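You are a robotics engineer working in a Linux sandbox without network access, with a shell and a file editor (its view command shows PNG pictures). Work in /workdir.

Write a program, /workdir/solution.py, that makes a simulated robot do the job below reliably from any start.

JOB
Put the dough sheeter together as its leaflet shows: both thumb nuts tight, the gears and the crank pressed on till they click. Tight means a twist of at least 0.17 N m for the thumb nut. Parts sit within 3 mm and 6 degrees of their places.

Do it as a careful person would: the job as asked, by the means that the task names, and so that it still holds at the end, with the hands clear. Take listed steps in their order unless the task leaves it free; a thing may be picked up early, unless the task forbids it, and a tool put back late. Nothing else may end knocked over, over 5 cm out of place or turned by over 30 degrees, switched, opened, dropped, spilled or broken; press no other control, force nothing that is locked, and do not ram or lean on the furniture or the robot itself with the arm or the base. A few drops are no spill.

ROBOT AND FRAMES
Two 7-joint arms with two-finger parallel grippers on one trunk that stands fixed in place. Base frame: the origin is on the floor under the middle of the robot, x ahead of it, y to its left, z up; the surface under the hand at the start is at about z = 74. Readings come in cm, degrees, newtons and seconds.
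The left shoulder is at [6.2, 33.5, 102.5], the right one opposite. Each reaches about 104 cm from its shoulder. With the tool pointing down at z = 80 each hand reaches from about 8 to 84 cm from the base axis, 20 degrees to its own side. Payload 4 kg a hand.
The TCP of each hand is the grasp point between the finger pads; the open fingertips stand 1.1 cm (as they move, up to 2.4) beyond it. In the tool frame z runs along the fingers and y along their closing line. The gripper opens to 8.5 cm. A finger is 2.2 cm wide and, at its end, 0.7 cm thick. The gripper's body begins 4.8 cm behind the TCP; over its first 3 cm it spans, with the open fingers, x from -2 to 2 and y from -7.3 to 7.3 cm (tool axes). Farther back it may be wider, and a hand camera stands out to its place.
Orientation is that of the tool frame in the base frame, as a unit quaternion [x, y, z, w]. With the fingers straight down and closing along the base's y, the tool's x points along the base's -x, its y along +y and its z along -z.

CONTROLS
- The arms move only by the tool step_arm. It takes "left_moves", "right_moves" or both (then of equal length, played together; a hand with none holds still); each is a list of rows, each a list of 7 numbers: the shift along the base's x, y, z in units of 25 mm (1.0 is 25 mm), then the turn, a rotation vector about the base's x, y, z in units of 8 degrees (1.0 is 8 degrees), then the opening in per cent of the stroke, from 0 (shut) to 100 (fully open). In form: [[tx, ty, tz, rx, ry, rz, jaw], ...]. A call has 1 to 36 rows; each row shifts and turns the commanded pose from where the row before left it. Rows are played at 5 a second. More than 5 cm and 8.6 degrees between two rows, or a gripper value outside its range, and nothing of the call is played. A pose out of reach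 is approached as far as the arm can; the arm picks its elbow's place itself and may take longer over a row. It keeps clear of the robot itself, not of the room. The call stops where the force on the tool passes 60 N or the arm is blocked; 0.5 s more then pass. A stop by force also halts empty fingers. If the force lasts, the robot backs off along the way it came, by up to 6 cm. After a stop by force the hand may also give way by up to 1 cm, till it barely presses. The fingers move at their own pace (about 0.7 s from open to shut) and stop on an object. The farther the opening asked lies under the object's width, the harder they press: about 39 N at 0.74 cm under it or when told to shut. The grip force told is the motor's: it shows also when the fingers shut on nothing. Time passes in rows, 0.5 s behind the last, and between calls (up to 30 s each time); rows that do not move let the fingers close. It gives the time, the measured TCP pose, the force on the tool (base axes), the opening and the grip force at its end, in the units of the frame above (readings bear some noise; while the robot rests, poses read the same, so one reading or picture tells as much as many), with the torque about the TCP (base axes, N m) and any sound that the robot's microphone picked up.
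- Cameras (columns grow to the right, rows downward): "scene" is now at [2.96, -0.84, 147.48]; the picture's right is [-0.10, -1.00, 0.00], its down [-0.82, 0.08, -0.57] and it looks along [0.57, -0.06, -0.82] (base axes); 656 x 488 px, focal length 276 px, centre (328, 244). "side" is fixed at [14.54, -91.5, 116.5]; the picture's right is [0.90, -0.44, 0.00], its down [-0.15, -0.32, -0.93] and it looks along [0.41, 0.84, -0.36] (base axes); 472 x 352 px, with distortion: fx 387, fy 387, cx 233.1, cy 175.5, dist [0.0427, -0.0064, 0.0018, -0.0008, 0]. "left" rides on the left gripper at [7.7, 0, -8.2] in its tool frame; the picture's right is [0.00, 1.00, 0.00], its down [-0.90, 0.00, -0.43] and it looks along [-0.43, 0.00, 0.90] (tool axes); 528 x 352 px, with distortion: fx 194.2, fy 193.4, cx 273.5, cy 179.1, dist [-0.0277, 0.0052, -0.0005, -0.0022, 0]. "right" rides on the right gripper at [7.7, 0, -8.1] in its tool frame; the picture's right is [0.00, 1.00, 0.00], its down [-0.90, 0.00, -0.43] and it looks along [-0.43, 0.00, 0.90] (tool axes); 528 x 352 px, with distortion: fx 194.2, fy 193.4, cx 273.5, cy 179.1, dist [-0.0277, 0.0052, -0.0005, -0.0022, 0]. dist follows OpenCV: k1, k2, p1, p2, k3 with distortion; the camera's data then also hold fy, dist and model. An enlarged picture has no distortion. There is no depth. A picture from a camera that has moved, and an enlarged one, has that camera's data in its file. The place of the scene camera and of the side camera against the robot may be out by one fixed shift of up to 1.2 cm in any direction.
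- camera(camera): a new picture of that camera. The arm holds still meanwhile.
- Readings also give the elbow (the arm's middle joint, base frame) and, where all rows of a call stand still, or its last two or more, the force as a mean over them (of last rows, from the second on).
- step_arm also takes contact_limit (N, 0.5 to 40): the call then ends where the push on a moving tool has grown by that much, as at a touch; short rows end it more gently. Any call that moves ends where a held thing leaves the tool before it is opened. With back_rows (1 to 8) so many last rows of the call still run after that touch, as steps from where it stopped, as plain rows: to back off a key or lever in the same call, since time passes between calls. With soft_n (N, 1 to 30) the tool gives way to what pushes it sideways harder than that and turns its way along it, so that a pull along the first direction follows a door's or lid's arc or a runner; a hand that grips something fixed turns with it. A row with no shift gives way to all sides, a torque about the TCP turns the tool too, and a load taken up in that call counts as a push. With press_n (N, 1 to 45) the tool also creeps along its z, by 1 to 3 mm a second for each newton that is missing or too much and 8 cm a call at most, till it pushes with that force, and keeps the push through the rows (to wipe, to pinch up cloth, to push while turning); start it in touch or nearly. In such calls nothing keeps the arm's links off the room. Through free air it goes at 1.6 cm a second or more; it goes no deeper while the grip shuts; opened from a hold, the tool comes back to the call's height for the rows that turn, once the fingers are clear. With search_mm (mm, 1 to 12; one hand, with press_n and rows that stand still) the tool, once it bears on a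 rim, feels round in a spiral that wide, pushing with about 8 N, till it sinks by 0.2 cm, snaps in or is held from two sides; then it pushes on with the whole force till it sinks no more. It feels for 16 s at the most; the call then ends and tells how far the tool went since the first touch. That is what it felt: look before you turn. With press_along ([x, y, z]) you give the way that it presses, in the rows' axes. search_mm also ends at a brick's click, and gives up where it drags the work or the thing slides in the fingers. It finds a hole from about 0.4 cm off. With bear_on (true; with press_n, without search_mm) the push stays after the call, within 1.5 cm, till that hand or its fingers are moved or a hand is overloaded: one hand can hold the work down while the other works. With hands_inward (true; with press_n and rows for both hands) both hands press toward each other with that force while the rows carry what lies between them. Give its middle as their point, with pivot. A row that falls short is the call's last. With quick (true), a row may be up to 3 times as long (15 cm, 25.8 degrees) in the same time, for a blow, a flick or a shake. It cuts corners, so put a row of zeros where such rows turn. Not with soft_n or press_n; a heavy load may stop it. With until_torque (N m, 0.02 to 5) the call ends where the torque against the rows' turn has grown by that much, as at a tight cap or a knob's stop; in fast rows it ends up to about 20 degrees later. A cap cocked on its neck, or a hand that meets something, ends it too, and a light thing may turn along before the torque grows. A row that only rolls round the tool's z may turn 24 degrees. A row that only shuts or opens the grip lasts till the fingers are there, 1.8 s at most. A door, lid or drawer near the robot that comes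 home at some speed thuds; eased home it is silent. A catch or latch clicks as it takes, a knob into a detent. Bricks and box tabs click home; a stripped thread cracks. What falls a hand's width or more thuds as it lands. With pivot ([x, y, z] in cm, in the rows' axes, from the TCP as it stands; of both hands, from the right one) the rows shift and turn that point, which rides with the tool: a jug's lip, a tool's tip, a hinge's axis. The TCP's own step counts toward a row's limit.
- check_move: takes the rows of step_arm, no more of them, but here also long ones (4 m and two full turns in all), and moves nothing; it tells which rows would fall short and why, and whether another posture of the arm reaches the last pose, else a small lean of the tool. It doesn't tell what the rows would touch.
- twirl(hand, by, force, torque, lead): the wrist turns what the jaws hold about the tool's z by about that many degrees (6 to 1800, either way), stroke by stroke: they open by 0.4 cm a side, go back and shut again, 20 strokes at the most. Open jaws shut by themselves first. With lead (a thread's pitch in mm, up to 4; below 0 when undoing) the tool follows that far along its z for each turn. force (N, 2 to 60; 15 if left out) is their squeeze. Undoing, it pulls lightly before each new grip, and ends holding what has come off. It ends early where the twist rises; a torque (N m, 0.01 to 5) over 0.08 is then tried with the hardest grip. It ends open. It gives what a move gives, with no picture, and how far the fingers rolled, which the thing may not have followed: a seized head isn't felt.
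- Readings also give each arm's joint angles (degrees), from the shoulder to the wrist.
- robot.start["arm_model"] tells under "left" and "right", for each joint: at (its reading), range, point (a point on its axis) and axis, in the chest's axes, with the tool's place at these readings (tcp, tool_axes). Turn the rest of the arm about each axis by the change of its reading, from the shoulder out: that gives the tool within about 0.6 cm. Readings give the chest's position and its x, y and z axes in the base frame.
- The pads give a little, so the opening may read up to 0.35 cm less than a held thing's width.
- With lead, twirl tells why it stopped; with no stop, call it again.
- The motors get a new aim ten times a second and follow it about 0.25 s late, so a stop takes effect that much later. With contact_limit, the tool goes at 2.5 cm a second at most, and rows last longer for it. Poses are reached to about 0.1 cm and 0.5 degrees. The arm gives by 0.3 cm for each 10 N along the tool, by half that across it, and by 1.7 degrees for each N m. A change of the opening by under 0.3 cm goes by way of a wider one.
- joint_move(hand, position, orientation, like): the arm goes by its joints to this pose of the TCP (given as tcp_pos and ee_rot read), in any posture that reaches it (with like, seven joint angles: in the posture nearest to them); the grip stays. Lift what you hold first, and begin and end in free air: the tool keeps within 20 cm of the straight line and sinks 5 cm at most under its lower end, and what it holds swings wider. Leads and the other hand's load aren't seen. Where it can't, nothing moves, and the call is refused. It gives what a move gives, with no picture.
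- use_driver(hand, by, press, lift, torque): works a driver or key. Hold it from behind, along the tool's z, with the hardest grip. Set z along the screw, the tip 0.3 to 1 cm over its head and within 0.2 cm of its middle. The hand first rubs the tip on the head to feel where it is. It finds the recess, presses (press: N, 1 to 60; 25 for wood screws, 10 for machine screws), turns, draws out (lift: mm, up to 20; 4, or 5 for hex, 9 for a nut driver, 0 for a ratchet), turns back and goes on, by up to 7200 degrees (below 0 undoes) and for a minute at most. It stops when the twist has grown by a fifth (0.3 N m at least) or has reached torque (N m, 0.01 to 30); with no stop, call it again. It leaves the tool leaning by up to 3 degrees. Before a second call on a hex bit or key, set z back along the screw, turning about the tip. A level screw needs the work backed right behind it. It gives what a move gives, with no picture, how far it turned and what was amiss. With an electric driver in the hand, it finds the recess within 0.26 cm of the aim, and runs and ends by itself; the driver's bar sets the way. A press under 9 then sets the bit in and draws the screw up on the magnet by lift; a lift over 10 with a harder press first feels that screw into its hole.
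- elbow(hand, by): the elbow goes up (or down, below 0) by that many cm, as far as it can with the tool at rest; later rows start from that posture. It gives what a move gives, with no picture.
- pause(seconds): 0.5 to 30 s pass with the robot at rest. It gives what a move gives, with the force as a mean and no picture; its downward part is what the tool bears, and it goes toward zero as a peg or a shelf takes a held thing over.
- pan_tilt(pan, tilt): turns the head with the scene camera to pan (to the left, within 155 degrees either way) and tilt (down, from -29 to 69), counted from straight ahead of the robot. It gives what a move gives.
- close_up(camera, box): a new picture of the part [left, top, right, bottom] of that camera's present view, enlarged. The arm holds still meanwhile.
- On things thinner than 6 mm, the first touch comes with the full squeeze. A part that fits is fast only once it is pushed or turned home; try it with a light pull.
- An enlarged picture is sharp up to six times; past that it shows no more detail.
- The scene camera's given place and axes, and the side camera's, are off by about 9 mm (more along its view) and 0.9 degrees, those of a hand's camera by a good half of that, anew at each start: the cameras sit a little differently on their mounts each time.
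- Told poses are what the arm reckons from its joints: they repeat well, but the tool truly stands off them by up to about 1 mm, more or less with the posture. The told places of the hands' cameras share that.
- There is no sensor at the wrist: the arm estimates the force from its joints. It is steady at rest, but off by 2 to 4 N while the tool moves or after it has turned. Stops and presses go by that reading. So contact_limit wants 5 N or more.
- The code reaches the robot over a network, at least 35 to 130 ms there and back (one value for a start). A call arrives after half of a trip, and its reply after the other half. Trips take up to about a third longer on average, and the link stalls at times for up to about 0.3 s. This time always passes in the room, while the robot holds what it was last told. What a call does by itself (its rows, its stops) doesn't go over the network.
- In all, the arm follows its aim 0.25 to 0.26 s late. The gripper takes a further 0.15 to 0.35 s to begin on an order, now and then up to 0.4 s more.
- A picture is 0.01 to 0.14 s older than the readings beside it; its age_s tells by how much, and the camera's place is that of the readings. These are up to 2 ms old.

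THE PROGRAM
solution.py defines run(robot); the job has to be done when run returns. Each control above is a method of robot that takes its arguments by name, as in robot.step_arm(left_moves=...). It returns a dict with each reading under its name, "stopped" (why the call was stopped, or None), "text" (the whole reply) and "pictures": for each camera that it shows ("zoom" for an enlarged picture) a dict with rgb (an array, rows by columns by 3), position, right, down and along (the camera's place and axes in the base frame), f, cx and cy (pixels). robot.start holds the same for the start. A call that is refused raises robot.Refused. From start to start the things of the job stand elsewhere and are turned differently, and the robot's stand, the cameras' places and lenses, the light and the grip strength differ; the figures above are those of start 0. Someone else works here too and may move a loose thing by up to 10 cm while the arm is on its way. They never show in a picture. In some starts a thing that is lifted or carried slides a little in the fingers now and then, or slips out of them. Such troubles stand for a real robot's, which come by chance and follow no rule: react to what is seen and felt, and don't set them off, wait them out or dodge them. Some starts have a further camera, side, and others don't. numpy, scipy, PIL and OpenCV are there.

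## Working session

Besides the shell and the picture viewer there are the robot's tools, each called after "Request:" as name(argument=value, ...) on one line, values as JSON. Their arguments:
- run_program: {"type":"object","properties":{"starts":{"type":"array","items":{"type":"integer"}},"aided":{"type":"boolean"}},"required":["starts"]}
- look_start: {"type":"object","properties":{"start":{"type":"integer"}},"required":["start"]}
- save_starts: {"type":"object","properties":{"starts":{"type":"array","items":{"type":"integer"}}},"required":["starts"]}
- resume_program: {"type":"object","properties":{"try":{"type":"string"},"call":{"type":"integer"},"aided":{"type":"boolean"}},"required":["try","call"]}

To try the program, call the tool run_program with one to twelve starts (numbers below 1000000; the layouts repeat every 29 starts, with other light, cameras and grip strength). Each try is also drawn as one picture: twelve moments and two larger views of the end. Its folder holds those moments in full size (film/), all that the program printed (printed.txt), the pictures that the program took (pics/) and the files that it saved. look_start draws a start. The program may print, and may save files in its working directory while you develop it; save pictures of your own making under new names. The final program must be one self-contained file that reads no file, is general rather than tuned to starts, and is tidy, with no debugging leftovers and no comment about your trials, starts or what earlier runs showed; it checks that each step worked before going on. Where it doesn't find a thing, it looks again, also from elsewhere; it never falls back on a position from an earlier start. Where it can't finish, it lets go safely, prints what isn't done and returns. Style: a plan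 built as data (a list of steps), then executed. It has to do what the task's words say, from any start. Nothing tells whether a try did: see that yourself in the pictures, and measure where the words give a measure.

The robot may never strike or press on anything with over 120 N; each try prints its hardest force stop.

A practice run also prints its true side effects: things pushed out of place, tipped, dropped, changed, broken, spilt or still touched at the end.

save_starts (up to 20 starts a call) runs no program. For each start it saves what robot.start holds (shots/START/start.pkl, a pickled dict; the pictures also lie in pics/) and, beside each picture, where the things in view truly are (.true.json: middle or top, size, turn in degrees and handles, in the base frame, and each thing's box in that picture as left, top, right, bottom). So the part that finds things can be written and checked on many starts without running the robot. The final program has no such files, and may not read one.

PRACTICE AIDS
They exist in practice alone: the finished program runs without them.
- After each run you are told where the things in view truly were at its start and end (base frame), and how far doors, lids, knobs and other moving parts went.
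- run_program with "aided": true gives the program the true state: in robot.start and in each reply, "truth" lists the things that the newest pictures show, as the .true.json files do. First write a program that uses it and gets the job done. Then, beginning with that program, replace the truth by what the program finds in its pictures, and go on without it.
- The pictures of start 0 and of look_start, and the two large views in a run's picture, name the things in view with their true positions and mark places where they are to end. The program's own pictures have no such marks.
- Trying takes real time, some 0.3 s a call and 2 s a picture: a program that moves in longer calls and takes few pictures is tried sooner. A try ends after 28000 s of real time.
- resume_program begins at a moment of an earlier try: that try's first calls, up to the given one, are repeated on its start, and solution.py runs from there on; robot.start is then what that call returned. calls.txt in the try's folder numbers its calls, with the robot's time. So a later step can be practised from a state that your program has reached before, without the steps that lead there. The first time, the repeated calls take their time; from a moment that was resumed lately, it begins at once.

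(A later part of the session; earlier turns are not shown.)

Request:
run_program(starts=[0,17,10,28], aided=true)

```text
start 0: the program ran to its end; ended at 597 s after 296 calls; force stops 0; side effects: none; picture: runs/023_start0/film.png
truly, at the start (base frame, cm): sheeter frame middle [54.0, -8.3, 82.9], turned -2.0 degrees; roller scraper middle [42.0, 37.3, 75.8], turned 27.0 degrees; steel roller middle [52.5, 15.5, 76.5], turned -90.0 degrees; blue roller middle [51.3, 22.5, 76.5], turned -90.0 degrees; bearing block middle [31.3, -13.9, 75.8], turned -113.0 degrees; bearing cap middle [33.7, 0.0, 76.4], turned -170.0 degrees; feed shelf middle [47.8, -30.8, 75.0], turned -10.0 degrees; bearing block middle [37.9, -19.3, 75.8], turned 143.0 degrees; bearing cap middle [29.2, 0.3, 76.2], turned 1.0 degrees; feed shelf middle [37.8, -42.8, 75.0], turned -7.0 degrees; tie bar middle [38.1, 27.7, 75.1], turned -3.0 degrees; gear guard middle [74.3, -42.7, 80.2], turned -133.0 degrees; thumb nut middle [44.3, -21.6, 74.9], turned 162.0 degrees; thumb nut middle [32.6, -28.0, 74.9], turned 17.0 degrees; brass gear middle [61.6, -22.6, 76.5], turned -180.0 degrees; black gear middle [61.6, -27.4, 76.5], turned -180.0 degrees
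truly, at the end (base frame, cm): sheeter frame middle [49.2, -8.1, 82.9], turned -3.0 degrees; roller scraper middle [48.0, -8.1, 77.2], turned -3.0 degrees; steel roller middle [50.0, -8.2, 81.2], turned -93.0 degrees; blue roller middle [48.7, -8.1, 85.5], turned -93.0 degrees; bearing block middle [38.2, -7.6, 84.0], turned 177.0 degrees; bearing cap middle [38.2, -7.5, 88.5], turned 177.0 degrees; feed shelf middle [47.7, -14.0, 83.6], turned 177.0 degrees; bearing block middle [57.8, -8.6, 84.0], turned 177.0 degrees; bearing cap middle [57.8, -8.5, 88.5], turned -3.0 degrees; feed shelf middle [48.3, -2.1, 83.6], turned -3.0 degrees; tie bar middle [38.0, 24.9, 75.0], turned 1.0 degrees; gear guard middle [74.3, -42.7, 80.2], turned -133.0 degrees; thumb nut middle [44.3, -21.6, 74.9], turned 162.0 degrees; thumb nut middle [32.6, -28.0, 74.9], turned 17.0 degrees; brass gear middle [61.6, -22.6, 76.5], turned -180.0 degrees; black gear middle [61.6, -27.4, 76.5], turned -180.0 degrees
Setback (set a feed shelf on the pins of the studs' side): the feed shelf slipped out of the fingers
Setback (lay the tie bar over the studs): the tie bar slipped out of the fingers
Setback (lay the tie bar over the studs): no grasp reaches the tie bar
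Setback (lay the tie bar over the studs): no grasp reaches the tie bar
Setback (lay the tie bar over the studs): no grasp reaches the tie bar
Setback (lay the tie bar over the studs): no grasp reaches the tie bar
FAILED step 12 sim 597 real 710 cpu 140

start 17: the program ran to its end; ended at 617 s after 281 calls; force stops 0; side effects: none; picture: runs/023_start17/film.png
truly, at the start (base frame, cm): sheeter frame middle [64.1, 3.5, 82.9], turned -180.0 degrees; roller scraper middle [58.0, 46.5, 75.8], turned 165.0 degrees; steel roller middle [62.6, 25.5, 76.5], turned -90.0 degrees; blue roller middle [61.3, 32.5, 76.5], turned -90.0 degrees; bearing block middle [42.9, 27.2, 75.8], turned -2.0 degrees; bearing cap middle [67.1, 15.3, 76.2], turned 88.0 degrees; feed shelf middle [53.5, -19.5, 75.0], turned 171.0 degrees; bearing block middle [42.7, -4.8, 75.8], turned -9.0 degrees; bearing cap middle [51.7, -10.6, 76.2], turned 105.0 degrees; feed shelf middle [47.4, -31.4, 75.0], turned -5.0 degrees; tie bar middle [65.5, 38.9, 75.1], turned -8.0 degrees; gear guard middle [71.5, -22.8, 80.6], turned -90.0 degrees; thumb nut middle [47.8, -0.7, 74.9], turned -129.0 degrees; thumb nut middle [77.3, -11.1, 74.9], turned -95.0 degrees; brass gear middle [71.6, -12.6, 76.5], turned 180.0 degrees; black gear middle [71.6, -17.4, 76.5], turned 180.0 degrees
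truly, at the end (base frame, cm): sheeter frame middle [55.2, 3.7, 82.9], turned -179.0 degrees; roller scraper middle [56.4, 3.7, 77.2], turned -179.0 degrees; steel roller middle [54.4, 3.6, 81.2], turned 91.0 degrees; blue roller middle [61.3, 32.5, 76.5], turned -90.0 degrees; bearing block middle [46.6, 3.5, 84.0], turned 1.0 degrees; bearing cap middle [67.1, 15.3, 76.2], turned 88.0 degrees; feed shelf middle [53.5, -19.5, 75.0], turned 171.0 degrees; bearing block middle [44.2, -10.1, 75.6], turned 180.0 degrees; bearing cap middle [51.7, -10.6, 76.2], turned 105.0 degrees; feed shelf middle [47.4, -31.4, 75.0], turned -5.0 degrees; tie bar middle [65.5, 38.9, 75.1], turned -8.0 degrees; gear guard middle [71.5, -22.8, 80.6], turned -90.0 degrees; thumb nut middle [44.2, -10.0, 78.0], turned -35.0 degrees; thumb nut middle [77.3, -11.1, 74.9], turned -95.0 degrees; brass gear middle [71.6, -12.6, 76.5], turned 180.0 degrees; black gear middle [71.6, -17.4, 76.5], turned 180.0 degrees
Setback (have the frame within reach): the bearing block slipped out of the fingers
Setback (lay the scraper in the base's channel): the fingers did not close properly on the scraper
Setback (slide a bearing block in at the plain end): the bearing block is not where it seemed to be
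Setback (slide a bearing block in at the plain end): the bearing block is not where it seemed to be
Setback (slide a bearing block in at the plain end): the bearing block is not where it seemed to be
Setback (slide a bearing block in at the plain end): the bearing block is not where it seemed to be
Setback (slide a bearing block in at the plain end): no grasp reaches the bearing block
FAILED step 6 sim 617 real 895 cpu 255

start 10: the program ran to its end; ended at 1731 s after 664 calls; force stops 0; side effects: none; picture: runs/023_start10/film.png
truly, at the start (base frame, cm): sheeter frame middle [69.5, 15.5, 82.9], turned 3.0 degrees; roller scraper middle [69.3, 55.8, 75.8], turned -138.0 degrees; steel roller middle [67.5, 30.5, 76.5], turned -90.0 degrees; blue roller middle [66.3, 37.5, 76.5], turned -90.0 degrees; bearing block middle [47.5, 28.8, 75.8], turned 16.0 degrees; bearing cap middle [48.1, 8.0, 76.2], turned 178.0 degrees; feed shelf middle [53.0, -19.1, 75.0], turned -2.0 degrees; bearing block middle [63.9, 1.8, 75.8], turned 27.0 degrees; bearing cap middle [56.0, -3.5, 76.2], turned -113.0 degrees; feed shelf middle [56.5, -32.7, 75.0], turned 173.0 degrees; tie bar middle [75.0, 43.2, 75.1], turned 175.0 degrees; gear guard middle [48.0, -9.7, 80.2], turned 151.0 degrees; thumb nut middle [81.0, -3.0, 74.9], turned 58.0 degrees; thumb nut middle [70.7, 1.7, 74.9], turned -1.0 degrees; brass gear middle [76.6, -7.6, 76.5], turned -180.0 degrees; black gear middle [76.6, -12.4, 76.5], turned -180.0 degrees
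truly, at the end (base frame, cm): sheeter frame middle [63.6, 10.4, 82.9], turned 65.0 degrees; roller scraper middle [63.2, 9.3, 77.2], turned -115.0 degrees; steel roller middle [64.0, 11.1, 81.2], turned 155.0 degrees; blue roller middle [63.4, 10.0, 85.5], turned -25.0 degrees; bearing block middle [67.3, 18.3, 84.0], turned 65.0 degrees; bearing cap middle [58.9, 0.5, 88.5], turned 65.0 degrees; feed shelf middle [68.6, 6.8, 83.6], turned 65.0 degrees; bearing block middle [59.0, 0.4, 84.0], turned 65.0 degrees; bearing cap middle [67.3, 18.2, 88.5], turned -115.0 degrees; feed shelf middle [57.7, 11.9, 83.6], turned -115.0 degrees; tie bar middle [60.7, 10.6, 90.4], turned -115.0 degrees; gear guard middle [68.3, 20.2, 84.2], turned 65.0 degrees; thumb nut middle [64.9, 19.4, 91.0], turned 82.0 degrees; thumb nut middle [56.5, 1.6, 91.0], turned 43.0 degrees; brass gear middle [68.1, 19.9, 81.2], turned -25.0 degrees; black gear middle [68.0, 19.9, 85.5], turned -25.0 degrees
Setback (lay the steel roller in the lower slots): the steel roller stopped -0.1 cm short of its seat
Setback (set a feed shelf on the pins of the other side): the fingers did not close properly on the feed shelf
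Setback (press the black gear on the blue roller): the black gear did not click this way round
Setback (press the black gear on the blue roller): the black gear could not reach its seat as it was held
ALL DONE step 21 sim 1731 real 2278 cpu 253

start 28: the program ran to its end; ended at 1541 s after 569 calls; force stops 0; side effects: none; picture: runs/023_start28/film.png
truly, at the start (base frame, cm): sheeter frame middle [52.5, 8.7, 82.9], turned -91.0 degrees; roller scraper middle [52.0, 51.3, 75.8], turned -17.0 degrees; steel roller middle [52.5, 25.5, 76.5], turned -90.0 degrees; blue roller middle [51.3, 32.5, 76.5], turned -90.0 degrees; bearing block middle [36.9, 26.6, 75.8], turned -1.0 degrees; bearing cap middle [36.7, 15.3, 76.7], turned -115.0 degrees; feed shelf middle [46.1, -21.0, 75.0], turned 1.0 degrees; bearing block middle [33.7, 33.8, 75.8], turned 14.0 degrees; bearing cap middle [31.3, -1.7, 76.2], turned 159.0 degrees; feed shelf middle [41.1, -34.2, 75.0], turned 8.0 degrees; tie bar middle [52.7, 42.4, 75.1], turned -172.0 degrees; gear guard middle [62.8, -2.5, 74.9], turned -109.0 degrees; thumb nut middle [67.2, 7.0, 74.9], turned -169.0 degrees; thumb nut middle [40.5, -10.9, 74.9], turned 81.0 degrees; brass gear middle [61.6, -12.6, 76.5], turned -180.0 degrees; black gear middle [61.6, -17.4, 76.5], turned -180.0 degrees
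truly, at the end (base frame, cm): sheeter frame middle [52.5, 8.7, 82.9], turned -91.0 degrees; roller scraper middle [52.5, 9.9, 77.2], turned -91.0 degrees; steel roller middle [52.5, 7.9, 81.2], turned 179.0 degrees; blue roller middle [52.5, 9.1, 85.5], turned 179.0 degrees; bearing block middle [52.4, 0.0, 84.0], turned -91.0 degrees; bearing cap middle [52.3, 0.1, 88.5], turned -91.0 degrees; feed shelf middle [58.5, 9.8, 83.6], turned 89.0 degrees; bearing block middle [52.7, 19.7, 84.0], turned -91.0 degrees; bearing cap middle [52.7, 19.7, 88.5], turned -91.0 degrees; feed shelf middle [46.5, 10.0, 83.6], turned 89.0 degrees; tie bar middle [55.2, 9.9, 90.4], turned 89.0 degrees; gear guard middle [52.3, -2.2, 84.2], turned -90.0 degrees; thumb nut middle [55.3, 19.6, 91.0], turned 175.0 degrees; thumb nut middle [55.1, 0.0, 91.0], turned 84.0 degrees; brass gear middle [52.3, -1.8, 81.2], turned 179.0 degrees; black gear middle [52.3, -1.8, 85.5], turned 179.0 degrees
Setback (make room round the frame): the left hand fell short: None
Setback (set a feed shelf on the pins of the other side): the fingers did not close properly on the feed shelf
Setback (set a feed shelf on the pins of the other side): no grasp reaches the feed shelf
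Setback (set a feed shelf on the pins of the other side): the feed shelf does not sit right
Setback (set a bearing cap on the gear end): the bearing cap slipped out of the fingers
Setback (press the black gear on the blue roller): the black gear slipped out of the fingers
ALL DONE step 21 sim 1541 real 2191 cpu 242
```

```bash
cd /workdir; tools/l 023_0 8 8 | head -12;  tools/l 023_0 12 12 'track_frame| study ' | head -16; echo; tools/l 023_17 1 3 'track_frame| study | route ' | head -50; tools/l 023_17 6 6 'track_frame| settle | route' | head -24; grep -c . data/tplan.txt; grep '!' data/tplan.txt
```

```text
 369.6 STEP 8 call 174 real 482 cpu 105: set a feed shelf on the pins of the studs' side
 375.6 #61 settle feed shelf .77/81 d[. -. -.02 -. .11 .01] [47.83 -30.78 75.04] yaw -10.0 low .03 ERR [.03 .02 .04]
 384.6 #62 settle feed shelf .65/97 d[-.01 -.01 -.05 -.26 -.31 -.12] [47.81 -30.78 74.99] yaw -10.1 up [.01 -. 1. ] low -.07 ERR [.01 .02 -.01]
 392.6 c185 left {} [39.89, -28.59, 85.13] F [-1.1, .6, -3.8] T [.02, -.14, -.1] w .0 8: the held thing left the tool 
 392.6 pick feed shelf None w .00
 392.6 Setback (set a feed shelf on the pins of the studs' side): the feed shelf slipped out of the fingers
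 395.7 #64 settle feed shelf .62/80 d[.02 . -.06 .05 -.13 -. ] [37.77 -42.87 75.01] yaw -7.0 low -.02 ERR [-.03 -.07 .01]
 401.7 #65 settle feed shelf .76/82 d[.03 .06 -.03 -.01 -.05 -.03] [37.8 -42.82 74.99] yaw -7.0 up [.01 -. 1. ] low -.06 ERR [. -.02 -.01]
 411.6 pick feed shelf True w .22
 415.8 #66 track_hold feed shelf .71/76 d[-.03 -.02 .06 -.47 .04 -.28] ERR [.02 . -.04]
 421.6 #68 track_hold feed shelf .72/77 d[-.01 . .03 .09 -.14 .06] ERR [-.01 -.01 -.02]
 426.8 c201 left {'contact_limit': 7} [40.25, -.58, 85.84] F [1.4, -.2, 2.5] T [.1, .27, .2] w .22 9: TOUCH 
 558.2 STEP 12 call 269 real 655 cpu 130: lay the tie bar over the studs
 558.2 route tie bar left cost .2 w 1.8 tilts [0, 2] open [3.3, 3.3] 
 563.8 #101 settle tie bar .64/77 d[. -.02 .03 -1.21 -.15 -.04] [38.18 27.75 75.12] yaw -2.8 up [-. .01 1. ] low -.02 ERR [.08 .05 .02]
 563.8 route tie bar left cost .2 w 1.8 tilts [0, 0] open [3.3, 3.3] 
 569.4 #102 settle tie bar .71/69 d[.01 -.03 -.01 -.55 -.02 -. ] [38.18 27.73 75.11] yaw -2.8 low -.02 ERR [.08 .03 .01]
 578.0 c280 left {} [38.21, 27.77, 87.6] F [.2, 1.0, .4] T [.01, .26, -.12] w .0 8: the held thing left the tool 
 578.0 pick tie bar None w .00
 578.0 Setback (lay the tie bar over the studs): the tie bar slipped out of the fingers
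 582.0 #103 found tie bar [37.99 24.79 74.95] ERR [-.01 -.11 -.05]
 582.0 route tie bar NONE
 585.6 #105 settle tie bar .83/81 d[-.02 -.02 -.04 2.3 .03 -.33] [37.95 24.9 74.88] yaw .8 up [-.01 1. -.06] low -.19 ERR [-.05 . -.12]
 585.6 route tie bar NONE
 585.6 Setback (lay the tie bar over the studs): no grasp reaches the tie bar
 585.6 route tie bar NONE
 587.5 #107 settle tie bar .83/82 d[-. .03 -. -.1 .01 .3 ] [37.97 24.9 74.94] yaw .7 up [-. 1. -.05] low -.05 ERR [-.03 . -.06]
 587.5 route tie bar NONE

 71.6 STEP 1 call 37 real 120 cpu 37: have the frame within reach
 71.6 needed_pushes [array([10., ., ., ., ., .])]
 103.9 #10 settle bearing block .44/26 d[-.01 . -.02 -.22 -.02 .01] [42.7 -4.8 75.83] yaw 171.3 up [-. -. -1.] low -.01 ERR [-. . .03]
 117.3 #11 settle bearing block .55/30 d[-.04 .02 -.01 -.05 -. -.14] [42.73 -4.78 75.84] yaw 171.5 up [-. -. -1.] low .00 ERR [.03 .02 .04]
 126.9 pick bearing block True w 1.99
 140.1 c48 left {} [43.96, -8.88, 86.79] F [2.3, .5, -2.4] T [-.24, .14, -.3] w .0 8: the held thing left the tool thud 
 140.1 set_down [43.96 -8.88 86.79]
 140.1 Setback (have the frame within reach): the bearing block slipped out of the fingers
 140.1 needed_pushes [array([10., ., ., ., ., .])]
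 163.8 #13 settle thumb nut .80/10 d[. . -.12 -. . -. ] [47.88 -.61 74.96] yaw 172.5 low .00 ERR [.08 .09 .06]
 170.3 #14 settle thumb nut .83/11 d[.02 .05 -.01 -.01 .01 -.06] [47.86 -.66 74.95] yaw 172.4 low -.01 ERR [.06 .04 .05]
 179.8 pick thumb nut True w 2.33
 190.1 c62 left {'contact_limit': 7} [44.01, -10.03, 80.49] F [.6, 1.6, 1.2] T [-.21, .2, .09] w 2.28 7: TOUCH 
 193.2 set_down [44.01 -9.99 88.48]
 219.6 #15 find_frame True .61/427 ERR [.03 .06 .04]
 219.6 push_frame [10. . . . . .] -> [55.23 3.76 82.94] yaw -178.9 low -.01
 219.6 needed_pushes []
 219.6 STEP 2 call 75 real 333 cpu 93: make room round the frame
 219.6 STEP 3 call 75 real 334 cpu 94: lay the scraper in the base's channel
 235.3 #17 settle scraper .55/117 d[.04 .02 -.17 .21 -.27 -.04] [57.97 46.57 75.83] yaw 165.6 low .02 ERR [-.03 .07 .03]
 241.1 #18 settle scraper .64/98 d[-.01 -. -. .2 -. .02] [57.99 46.58 75.83] yaw 165.6 low .02 ERR [-.01 .08 .03]
 248.6 pick scraper None w 2.28
 248.6 Setback (lay the scraper in the base's channel): the fingers did not close properly on the scraper
 255.6 #20 settle scraper .52/107 d[.94 .07 -.38 3.62 1.11 .01] [64.76 47.47 76.03] yaw -15.8 up [-.03 .06 1. ] low -.04 ERR [-.04 -.03 .23]
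 262.1 #21 settle scraper .60/114 d[.07 -.03 -.18 -3.76 -1.5 -.08] [64.81 47.56 75.84] yaw -15.9 up [. -.01 1. ] low .03 ERR [.01 .06 .04]
 271.9 pick scraper True w .68
 275.8 #22 track_hold scraper .66/74 d[.06 -.01 . .19 -.74 -.01] ERR [.09 .06 -.08]
 284.7 #24 track_hold scraper .64/73 d[-.06 -. -.02 .22 .91 -.04] ERR [.09 .03 .02]
 289.0 c101 left {'contact_limit': 7} [54.48, 3.76, 79.34] F [-1.2, 1.3, 1.1] T [-.12, -.16, .12] w .68 10: TOUCH 
 289.0 feel_home tool-goal in frame [.01 -.03 .02] rot [.14 -.02 .14]
 292.0 #27 seat_miss scraper .36/100 d[. -. -. -.82 .21 -.2 ] [.07 .74] ERR [.05 .08 .06]
 384.8 STEP 6 call 148 real 475 cpu 106: slide a bearing block in at the plain end
 389.2 #47 found bearing block
 400.4 #48 found bearing block [44.28 -10.12 75.61] ERR [.08 -.02 .01]
 424.7 #49 study bearing block .33/15 d[. . . . . .] [44.28 -10.12 75.61] yaw -179.9 up [-. 1. -.] low .00 ERR [.08 -.02 .01]
 424.7 Setback (slide a bearing block in at the plain end): the bearing block is not where it seemed to be
 426.3 #50 found bearing block
 435.7 #51 found bearing block [44. -10.06 76.1 ] ERR [-.2 .04 .5 ]
 460.4 #52 study bearing block .17/17 d[. . . . . .] [44. -10.06 76.1 ] yaw 179.9 up [-.01 1. -. ] low .49 ERR [-.2 .04 .5 ]
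 460.4 Setback (slide a bearing block in at the plain end): the bearing block is not where it seemed to be
 462.2 #53 found bearing block
 471.5 #54 found bearing block [44.01 -10.06 76.1 ] ERR [-.19 .04 .5 ]
 502.0 #55 study bearing block .17/17 d[. . . . . .] [44.01 -10.06 76.1 ] yaw 179.9 up [-.01 1. -. ] low .49 ERR [-.19 .04 .5 ]
 502.0 Setback (slide a bearing block in at the plain end): the bearing block is not where it seemed to be
 503.5 #56 found bearing block
 513.2 #57 found bearing block [44. -10.06 76.11] ERR [-.2 .04 .51]
 534.3 #58 study bearing block .27/17 d[. . . . . .] [44. -10.06 76.11] yaw 179.9 up [-.01 1. -. ] low .50 ERR [-.2 .04 .51]
 534.3 Setback (slide a bearing block in at the plain end): the bearing block is not where it seemed to be
 535.9 #59 found bearing block
 544.5 #60 found bearing block
 570.9 #61 found bearing block
 577.7 #62 found bearing block
 586.8 #63 found bearing block
 593.6 #64 found bearing block [67.37 5.98 78.58] ERR [20.77 2.48 -5.42]
 599.5 #65 study bearing block .35/1 d[-1.52 -3. 5.86 -.22 -179.16 -.48] [65.85 3.77 75.6 ] yaw -178.5 up [. 1. .] low -.00 ERR [19.25 .27 -8.4 ]
29
```

```bash
cd /workdir && tools/l 023_10 4 4 | tail -22; tools/l 023_10 9 9 | head -8;  tools/l 023_10 17 18 'track_frame| study |track_hold'; echo; tools/l 023_28 2 2 'track_frame| study '| head -20; tools/l 023_28 9 9 'track_frame| study '
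```

```text
 468.3 #40 settle steel roller .36/65 d[.02 . .01 -.1 .42 -.01] [67.44 30.54 76.5 ] yaw -.0 low .49 ERR [-.06 .04 . ]
 468.3 tip_merit .52 ERR [-.06 .04 . ]
 468.3 tip_merit .02 ERR [-4.16 .04 -. ]
 477.5 #41 settle steel roller .44/58 d[.04 -. .03 -.06 .04 .07] [67.47 30.53 76.54] yaw .0 low .53 ERR [-.03 .03 .04]
 487.5 pick steel roller True w 3.95
 492.5 #42 track_hold steel roller .57/42 d[.06 -.02 -. .01 -.32 -.06] ERR [-.06 .03 -.07]
 499.1 #44 track_hold steel roller .50/41 d[-.07 .01 -.03 .21 .08 .03] ERR [-.07 -.03 .05]
 504.2 c194 left {'contact_limit': 7} [63.22, 9.52, 82.69] F [-1.1, 1.0, -3.6] T [-.03, -.08, .21] w 3.95 13: TOUCH 
 513.0 c195 left {'press_n': 9, 'search_mm': 3} [63.33, 9.8, 82.68] F [.2, .0, -1.3] T [.09, -.05, .25] w 3.95 3: it sank and bears again, or is held from two sides 
 514.2 c196 left {'contact_limit': 7} [63.33, 9.8, 82.68] F [1.0, -.8, -2.4] T [.06, .11, -.05] w 3.95 3: TOUCH 
 520.7 c197 left {'press_n': 9, 'search_mm': 3} [63.28, 9.79, 82.68] F [2.6, .2, -2.5] T [.02, .08, -.17] w 3.95 3: it sank and bears again, or is held from two sides 
 521.9 c198 left {'contact_limit': 7} [63.28, 9.79, 82.68] F [.8, -.3, -1.7] T [.05, .06, -.02] w 3.95 3: TOUCH 
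 529.9 c199 left {'press_n': 9, 'search_mm': 3} [63.25, 9.63, 82.68] F [.7, .4, -2.6] T [-.24, -.03, -.05] w 3.95 3: it sank and bears again, or is held from two sides 
 531.1 c200 left {'contact_limit': 7} [63.26, 9.63, 82.68] F [-.6, -1.1, -1.5] T [.19, -.14, .06] w 3.95 3: TOUCH 
 544.3 c201 left {'press_n': 9, 'search_mm': 3} [63.11, 9.49, 81.97] F [-.4, -.2, -1.0] T [.0, .01, -.12] w 3.95 3: it sank and bears again, or is held from two sides 
 544.3 feel_home tool-goal in frame [-.06 .04 -.06] rot [-1.67 .31 .28]
 544.3 Setback (lay the steel roller in the lower slots): the steel roller stopped -.1 cm short of its seat
 547.5 #46 track_hold steel roller .55/42 d[.03 -.01 -.01 .02 .27 .33] ERR [-.04 -.04 -.05]
 554.4 #48 track_hold steel roller .51/41 d[. .01 -.03 .05 -.15 -.01] ERR [.01 .06 -.01]
 560.1 c208 left {'contact_limit': 7} [63.15, 9.47, 82.01] F [-1.3, -1.4, -3.4] T [.3, -.38, -.1] w 3.95 14: TOUCH 
 560.1 feel_home tool-goal in frame [-.01 . .04] rot [-.06 .01 -.02]
 563.3 #51 seat_miss steel roller .48/56 d[-.05 -. .03 -.01 .06 -.05] [.06 .09] ERR [-.07 -.05 .01]
 738.9 STEP 9 call 295 real 891 cpu 142: set a feed shelf on the pins of the other side
 744.0 #89 settle feed shelf .80/81 d[. -. .01 .08 .13 -. ] [52.92 -19.13 74.99] yaw -1.8 low -.02 ERR [-.08 -.03 -.01]
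 750.4 #90 settle feed shelf .67/96 d[.02 .04 -.08 -.11 -.11 -.15] [52.94 -19.08 74.92] yaw -1.9 low -.11 ERR [-.06 .02 -.08]
 758.2 pick feed shelf None w 1.68
 758.2 Setback (set a feed shelf on the pins of the other side): the fingers did not close properly on the feed shelf
 765.5 #92 settle feed shelf .80/81 d[. . .01 . .1 -.01] [55.25 -21. 75. ] yaw -1.8 low -.01 ERR [-.05 -. -. ]
 772.7 #93 settle feed shelf .66/83 d[.05 .02 -.08 -.1 -.06 -.12] [55.31 -20.98 74.92] yaw -2.0 low -.10 ERR [.01 .02 -.08]
 781.7 pick feed shelf True w .25
1275.2 STEP 17 call 486 real 1837 cpu 171: press the brass gear on the steel roller
1275.2 route brass gear NONE
1283.7 #150 settle brass gear .52/50 d[-.01 -. -.01 -.02 .34 -.05] [76.66 -7.56 76.53] yaw 89.9 low .31 ERR [.06 .04 .03]
1283.7 tip_merit .19 ERR [.06 .04 .03]
1283.7 tip_merit .43 ERR [.06 .04 .03]
1283.7 route brass gear NONE
1283.7 route brass gear right cost 6.2 w 4.4 tilts [30, 30] open [5.9, 5.9] 
1309.1 #151 settle brass gear .68/48 d[.02 -.02 .03 -.24 -.04 .1 ] [76.65 -7.58 76.55] yaw -90.0 low .33 ERR [.05 .02 .05]
1319.3 pick brass gear True w 4.25
1330.4 c501 right {'contact_limit': 7} [51.42, 31.01, 77.46] F [.5, .5, -2.4] T [-.02, .02, .0] w 4.2 17: TOUCH 
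1333.3 set_down [49.4 27.46 84.36]
1333.3 route brass gear left cost 6.3 w 4.4 tilts [30, 30] open [5.9, 5.9] 
1346.3 #153 settle brass gear .50/52 d[.01 .03 .04 1.44 -.12 -.26] [52.57 31.57 76.22] yaw 59.4 up [-. .05 1. ] low -.01 ERR [-.03 -.03 .12]
1346.3 tip_merit .26 ERR [-.03 -.03 .12]
1346.3 tip_merit .44 ERR [-.03 -.03 .12]
1346.3 route brass gear left cost 5.0 w 4.4 tilts [30, 30] open [5.9, 5.9] 
1356.8 #154 settle brass gear .60/42 d[.14 .03 -.02 17.73 .02 -.7 ] [52.53 31.43 76.19] yaw -121.3 up [. .25 .97] low -.03 ERR [-.07 -.17 .09]
1366.9 pick brass gear True w 4.25
1366.9 REFUSED joint_move was refused: it found no way there; nothing moved [70.48977128976253, 25.409827262407674, 98.50328717831373]
1389.4 c523 left {'contact_limit': 7} [68.61, 20.93, 82.58] F [-.3, 1.6, -3.4] T [.11, -.1, .02] w 4.25 18: TOUCH snap 
1389.4 feel_home tool-goal in frame [. -.01 .05] rot [.08 -.43 -.34]
1392.3 #160 seat_miss brass gear .49/39 d[. -.01 -.03 -.05 .34 -.18] [.03 .19] ERR [.03 .03 .02]
1392.3 STEP 18 call 526 real 1998 cpu 198: press the black gear on the blue roller
1392.3 route black gear NONE
1403.4 #162 settle black gear .46/48 d[.02 -.02 .02 -.65 -.64 .08] [76.62 -12.34 76.53] yaw 90.3 low .31 ERR [.02 .06 .03]
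1403.4 tip_merit .32 ERR [.02 .06 .03]
1403.4 tip_merit .35 ERR [.02 .06 .03]
1403.4 route black gear NONE
1403.4 route black gear right cost 3.9 w 4.4 tilts [15, 15] open [5.9, 5.9] 
1435.8 #163 settle black gear .52/45 d[-.03 -.05 .03 .06 -. -.6 ] [76.67 -12.37 76.56] yaw 89.7 up [-. .01 1. ] low .34 ERR [.07 .03 .06]
1446.0 pick black gear True w 4.20
1457.3 c543 right {'contact_limit': 7} [61.9, -20.05, 77.59] F [3.4, 1.4, .3] T [.01, .47, .01] w 4.2 16: TOUCH 
1460.3 set_down [64.01 -20.02 85.3 ]
1460.3 route black gear left cost 5.0 w 4.4 tilts [23, 15] open [5.9, 5.9] 
1473.9 #165 settle black gear .43/50 d[-.01 -.02 -.04 17.09 -.02 .17] [61.9 -19.49 76.23] yaw -179.8 up [-. .26 .97] low .01 ERR [-.1 .01 .13]
1473.9 tip_merit .31 ERR [-.1 .01 .13]
1473.9 tip_merit .37 ERR [-.1 .01 .13]
1473.9 route black gear left cost 3.7 w 4.4 tilts [23, 15] open [5.9, 5.9] 
1486.4 #166 settle black gear .64/50 d[-.06 .01 . 18.03 -.15 -.03] [61.96 -19.49 76.23] yaw -179.9 up [. .55 .84] low .01 ERR [-.04 .01 .13]
1496.6 pick black gear True w 4.25
1519.1 c565 left {'press_n': 12} [67.88, 20.81, 86.9] F [6.0, 10.3, -.5] T [.05, .14, -.15] w 4.25 
1519.1 feel_home tool-goal in frame [-.15 .07 .06] rot [. -.87 .73]
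1519.1 Setback (press the black gear on the blue roller): the black gear did not click this way round
1534.7 c569 left {'contact_limit': 7} [51.18, 32.02, 77.59] F [-1.7, -1.2, .0] T [.17, -.41, -.14] w 4.25 15: TOUCH 
1537.6 set_down [49.1 32.01 85.35]
1537.6 Setback (press the black gear on the blue roller): the black gear could not reach its seat as it was held
1537.6 route black gear left cost 3.2 w 4.4 tilts [23, 15] open [5.9, 5.9] 
1544.0 #172 settle black gear .53/53 d[.03 -.02 .09 4.76 .16 -1.62] [52.06 31.71 76.23] yaw .2 up [-. .11 .99] low .01 ERR [-.04 .01 .13]
1544.0 tip_merit .53 ERR [-.04 .01 .13]
1544.0 tip_merit .17 ERR [-.04 .01 .13]
1544.0 route black gear left cost 3.3 w 4.4 tilts [23, 16] open [5.9, 5.9] 
1550.3 #173 settle black gear .61/47 d[.01 .02 -. .27 -.03 .29] [52.07 31.73 76.23] yaw .5 up [-. .11 .99] low .01 ERR [-.03 .03 .13]
1560.2 pick black gear True w 4.20
1574.6 c590 left {'contact_limit': 7} [67.9, 20.82, 86.92] F [2.3, 3.8, -1.5] T [.0, .0, -.18] w 4.2 snap 
1574.6 feel_home tool-goal in frame [-.06 .04 .03] rot [-.07 -.31 .21]
1577.9 #179 seat_miss black gear .40/45 d[-.04 .01 -.04 .28 .15 .01] [.07 .23] ERR [-. -.03 -.04]

 66.6 STEP 2 call 39 real 154 cpu 47: make room round the frame
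 66.6 route gear guard NONE
 99.1 #10 settle gear guard .61/105 d[.13 -.01 .01 .02 .05 -.97] [62.85 -2.5 75.01] yaw 179.7 up [-1. .01 -. ] low .04 ERR [.05 . .11]
 99.1 route gear guard left cost 16.6 w .2 tilts [60, 30] open [1.8, 1.8] 
 114.9 #11 settle gear guard .57/79 d[.06 -.03 .05 -.05 .18 -.38] [62.89 -2.46 74.93] yaw -118.0 up [-1. . -.01] low -.03 ERR [.09 .04 .03]
 124.5 pick gear guard True w .27
 132.7 set_down [31.89 -22.79 90.73]
 132.7 Setback (make room round the frame): the left hand fell short: None
 132.7 route gear guard right cost 9.3 w .2 tilts [30] open [1.8] 
 132.7 route thumb nut left cost .0 w 2.4 tilts [0] open [3.9] 
 132.7 route bearing cap left cost 2.9 w 2.0 tilts [0] open [3.5] 
 132.7 route steel roller left cost 3.2 w 4.0 tilts [19] open [5.5] 
 517.5 STEP 9 call 205 real 593 cpu 113: set a feed shelf on the pins of the other side
 517.5 route feed shelf left cost 3.5 w .2 tilts [15, 15] open [1.7, 1.7] 
 523.6 #72 settle feed shelf .75/81 d[.01 . -.03 -.01 .32 -. ] [41.12 -34.23 75.05] yaw 8.0 low .04 ERR [.02 -.03 .05]
 523.6 route feed shelf left cost 3.5 w .2 tilts [15, 15] open [1.7, 1.7] 
 530.5 #73 settle feed shelf .75/82 d[.02 -. -.08 . -.25 -.02] [41.13 -34.23 74.98] yaw 8.0 up [.01 . 1. ] low -.07 ERR [.03 -.03 -.02]
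 537.9 pick feed shelf None w 1.67
 537.9 Setback (set a feed shelf on the pins of the other side): the fingers did not close properly on the feed shelf
 537.9 route feed shelf left cost 3.9 w .2 tilts [15, 15] open [1.7, 1.7] 
 545.4 #75 settle feed shelf .67/51 d[.29 .02 .36 -2.02 -2.04 .17] [35.16 -32.4 73.07] yaw -172.2 up [-.06 .03 -1. ] low -2.48 ERR [.06 .1 -1.93]
 545.4 route feed shelf NONE
 545.4 Setback (set a feed shelf on the pins of the other side): no grasp reaches the feed shelf
 545.4 route feed shelf NONE
 549.5 #77 settle feed shelf .77/81 d[. -. -.01 -.03 .28 -. ] [35.19 -32.42 75.01] yaw 8.1 low -.02 ERR [.09 .08 .01]
 549.5 route feed shelf left cost 2.9 w .2 tilts [0, 0] open [.9, 1.7] 
 556.8 #78 settle feed shelf .68/98 d[-.02 -.04 -.03 .03 -.17 -.07] [35.17 -32.46 74.98] yaw 8.0 up [.01 . 1. ] low -.07 ERR [.07 .04 -.02]
 566.5 pick feed shelf True w .24
 569.8 #79 track_hold feed shelf .49/76 d[-.03 . .03 -.27 .33 .36] ERR [.01 .06 -.01]
 575.8 #81 track_hold feed shelf .57/77 d[.01 -.01 . -.08 -.61 -. ] ERR [.1 -.04 -.01]
 580.5 c235 left {'contact_limit': 7} [45.83, 1.82, 85.47] F [-.5, .1, 2.5] T [.21, -.14, .18] w .27 9: TOUCH 
 580.5 feel_home tool-goal in frame [-.02 -.02 .05] rot [.13 .85 -.05]
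 583.7 #84 seat_miss feed shelf .67/95 d[-.01 . .56 1.9 3.35 .34] [.67 4.82] ERR [.06 -.03 .05]
 583.7 Setback (set a feed shelf on the pins of the other side): the feed shelf does not sit right
 583.7 route feed shelf left cost 2.9 w .2 tilts [0, 5] open [.9, 1.7] 
 590.6 #85 settle feed shelf .67/97 d[.03 .01 -.08 -.19 -.47 .13] [46.38 9.85 84.17] yaw -89.3 up [-.07 .03 1. ] low 8.52 ERR [.08 -.05 -.03]
 599.6 pick feed shelf True w .24
 600.8 #86 track_hold feed shelf .54/80 d[-.01 .03 .03 .38 -. -.04] ERR [.04 .03 . ]
 606.7 #88 track_hold feed shelf .61/80 d[.01 -. .01 -.1 -.1 -.03] ERR [.05 .05 -. ]
 611.1 c252 left {'contact_limit': 7} [45.39, 18.09, 85.42] F [-1.4, -.8, 1.4] T [.12, -.07, -.01] w .24 9: TOUCH 
 611.1 feel_home tool-goal in frame [-.02 -. -.11] rot [-.07 -.08 .14]
 614.4 #91 seat_miss feed shelf .63/79 d[.01 -.03 .11 .24 .04 -.15] [.07 .3 ] ERR [.13 -.01 .05]
```

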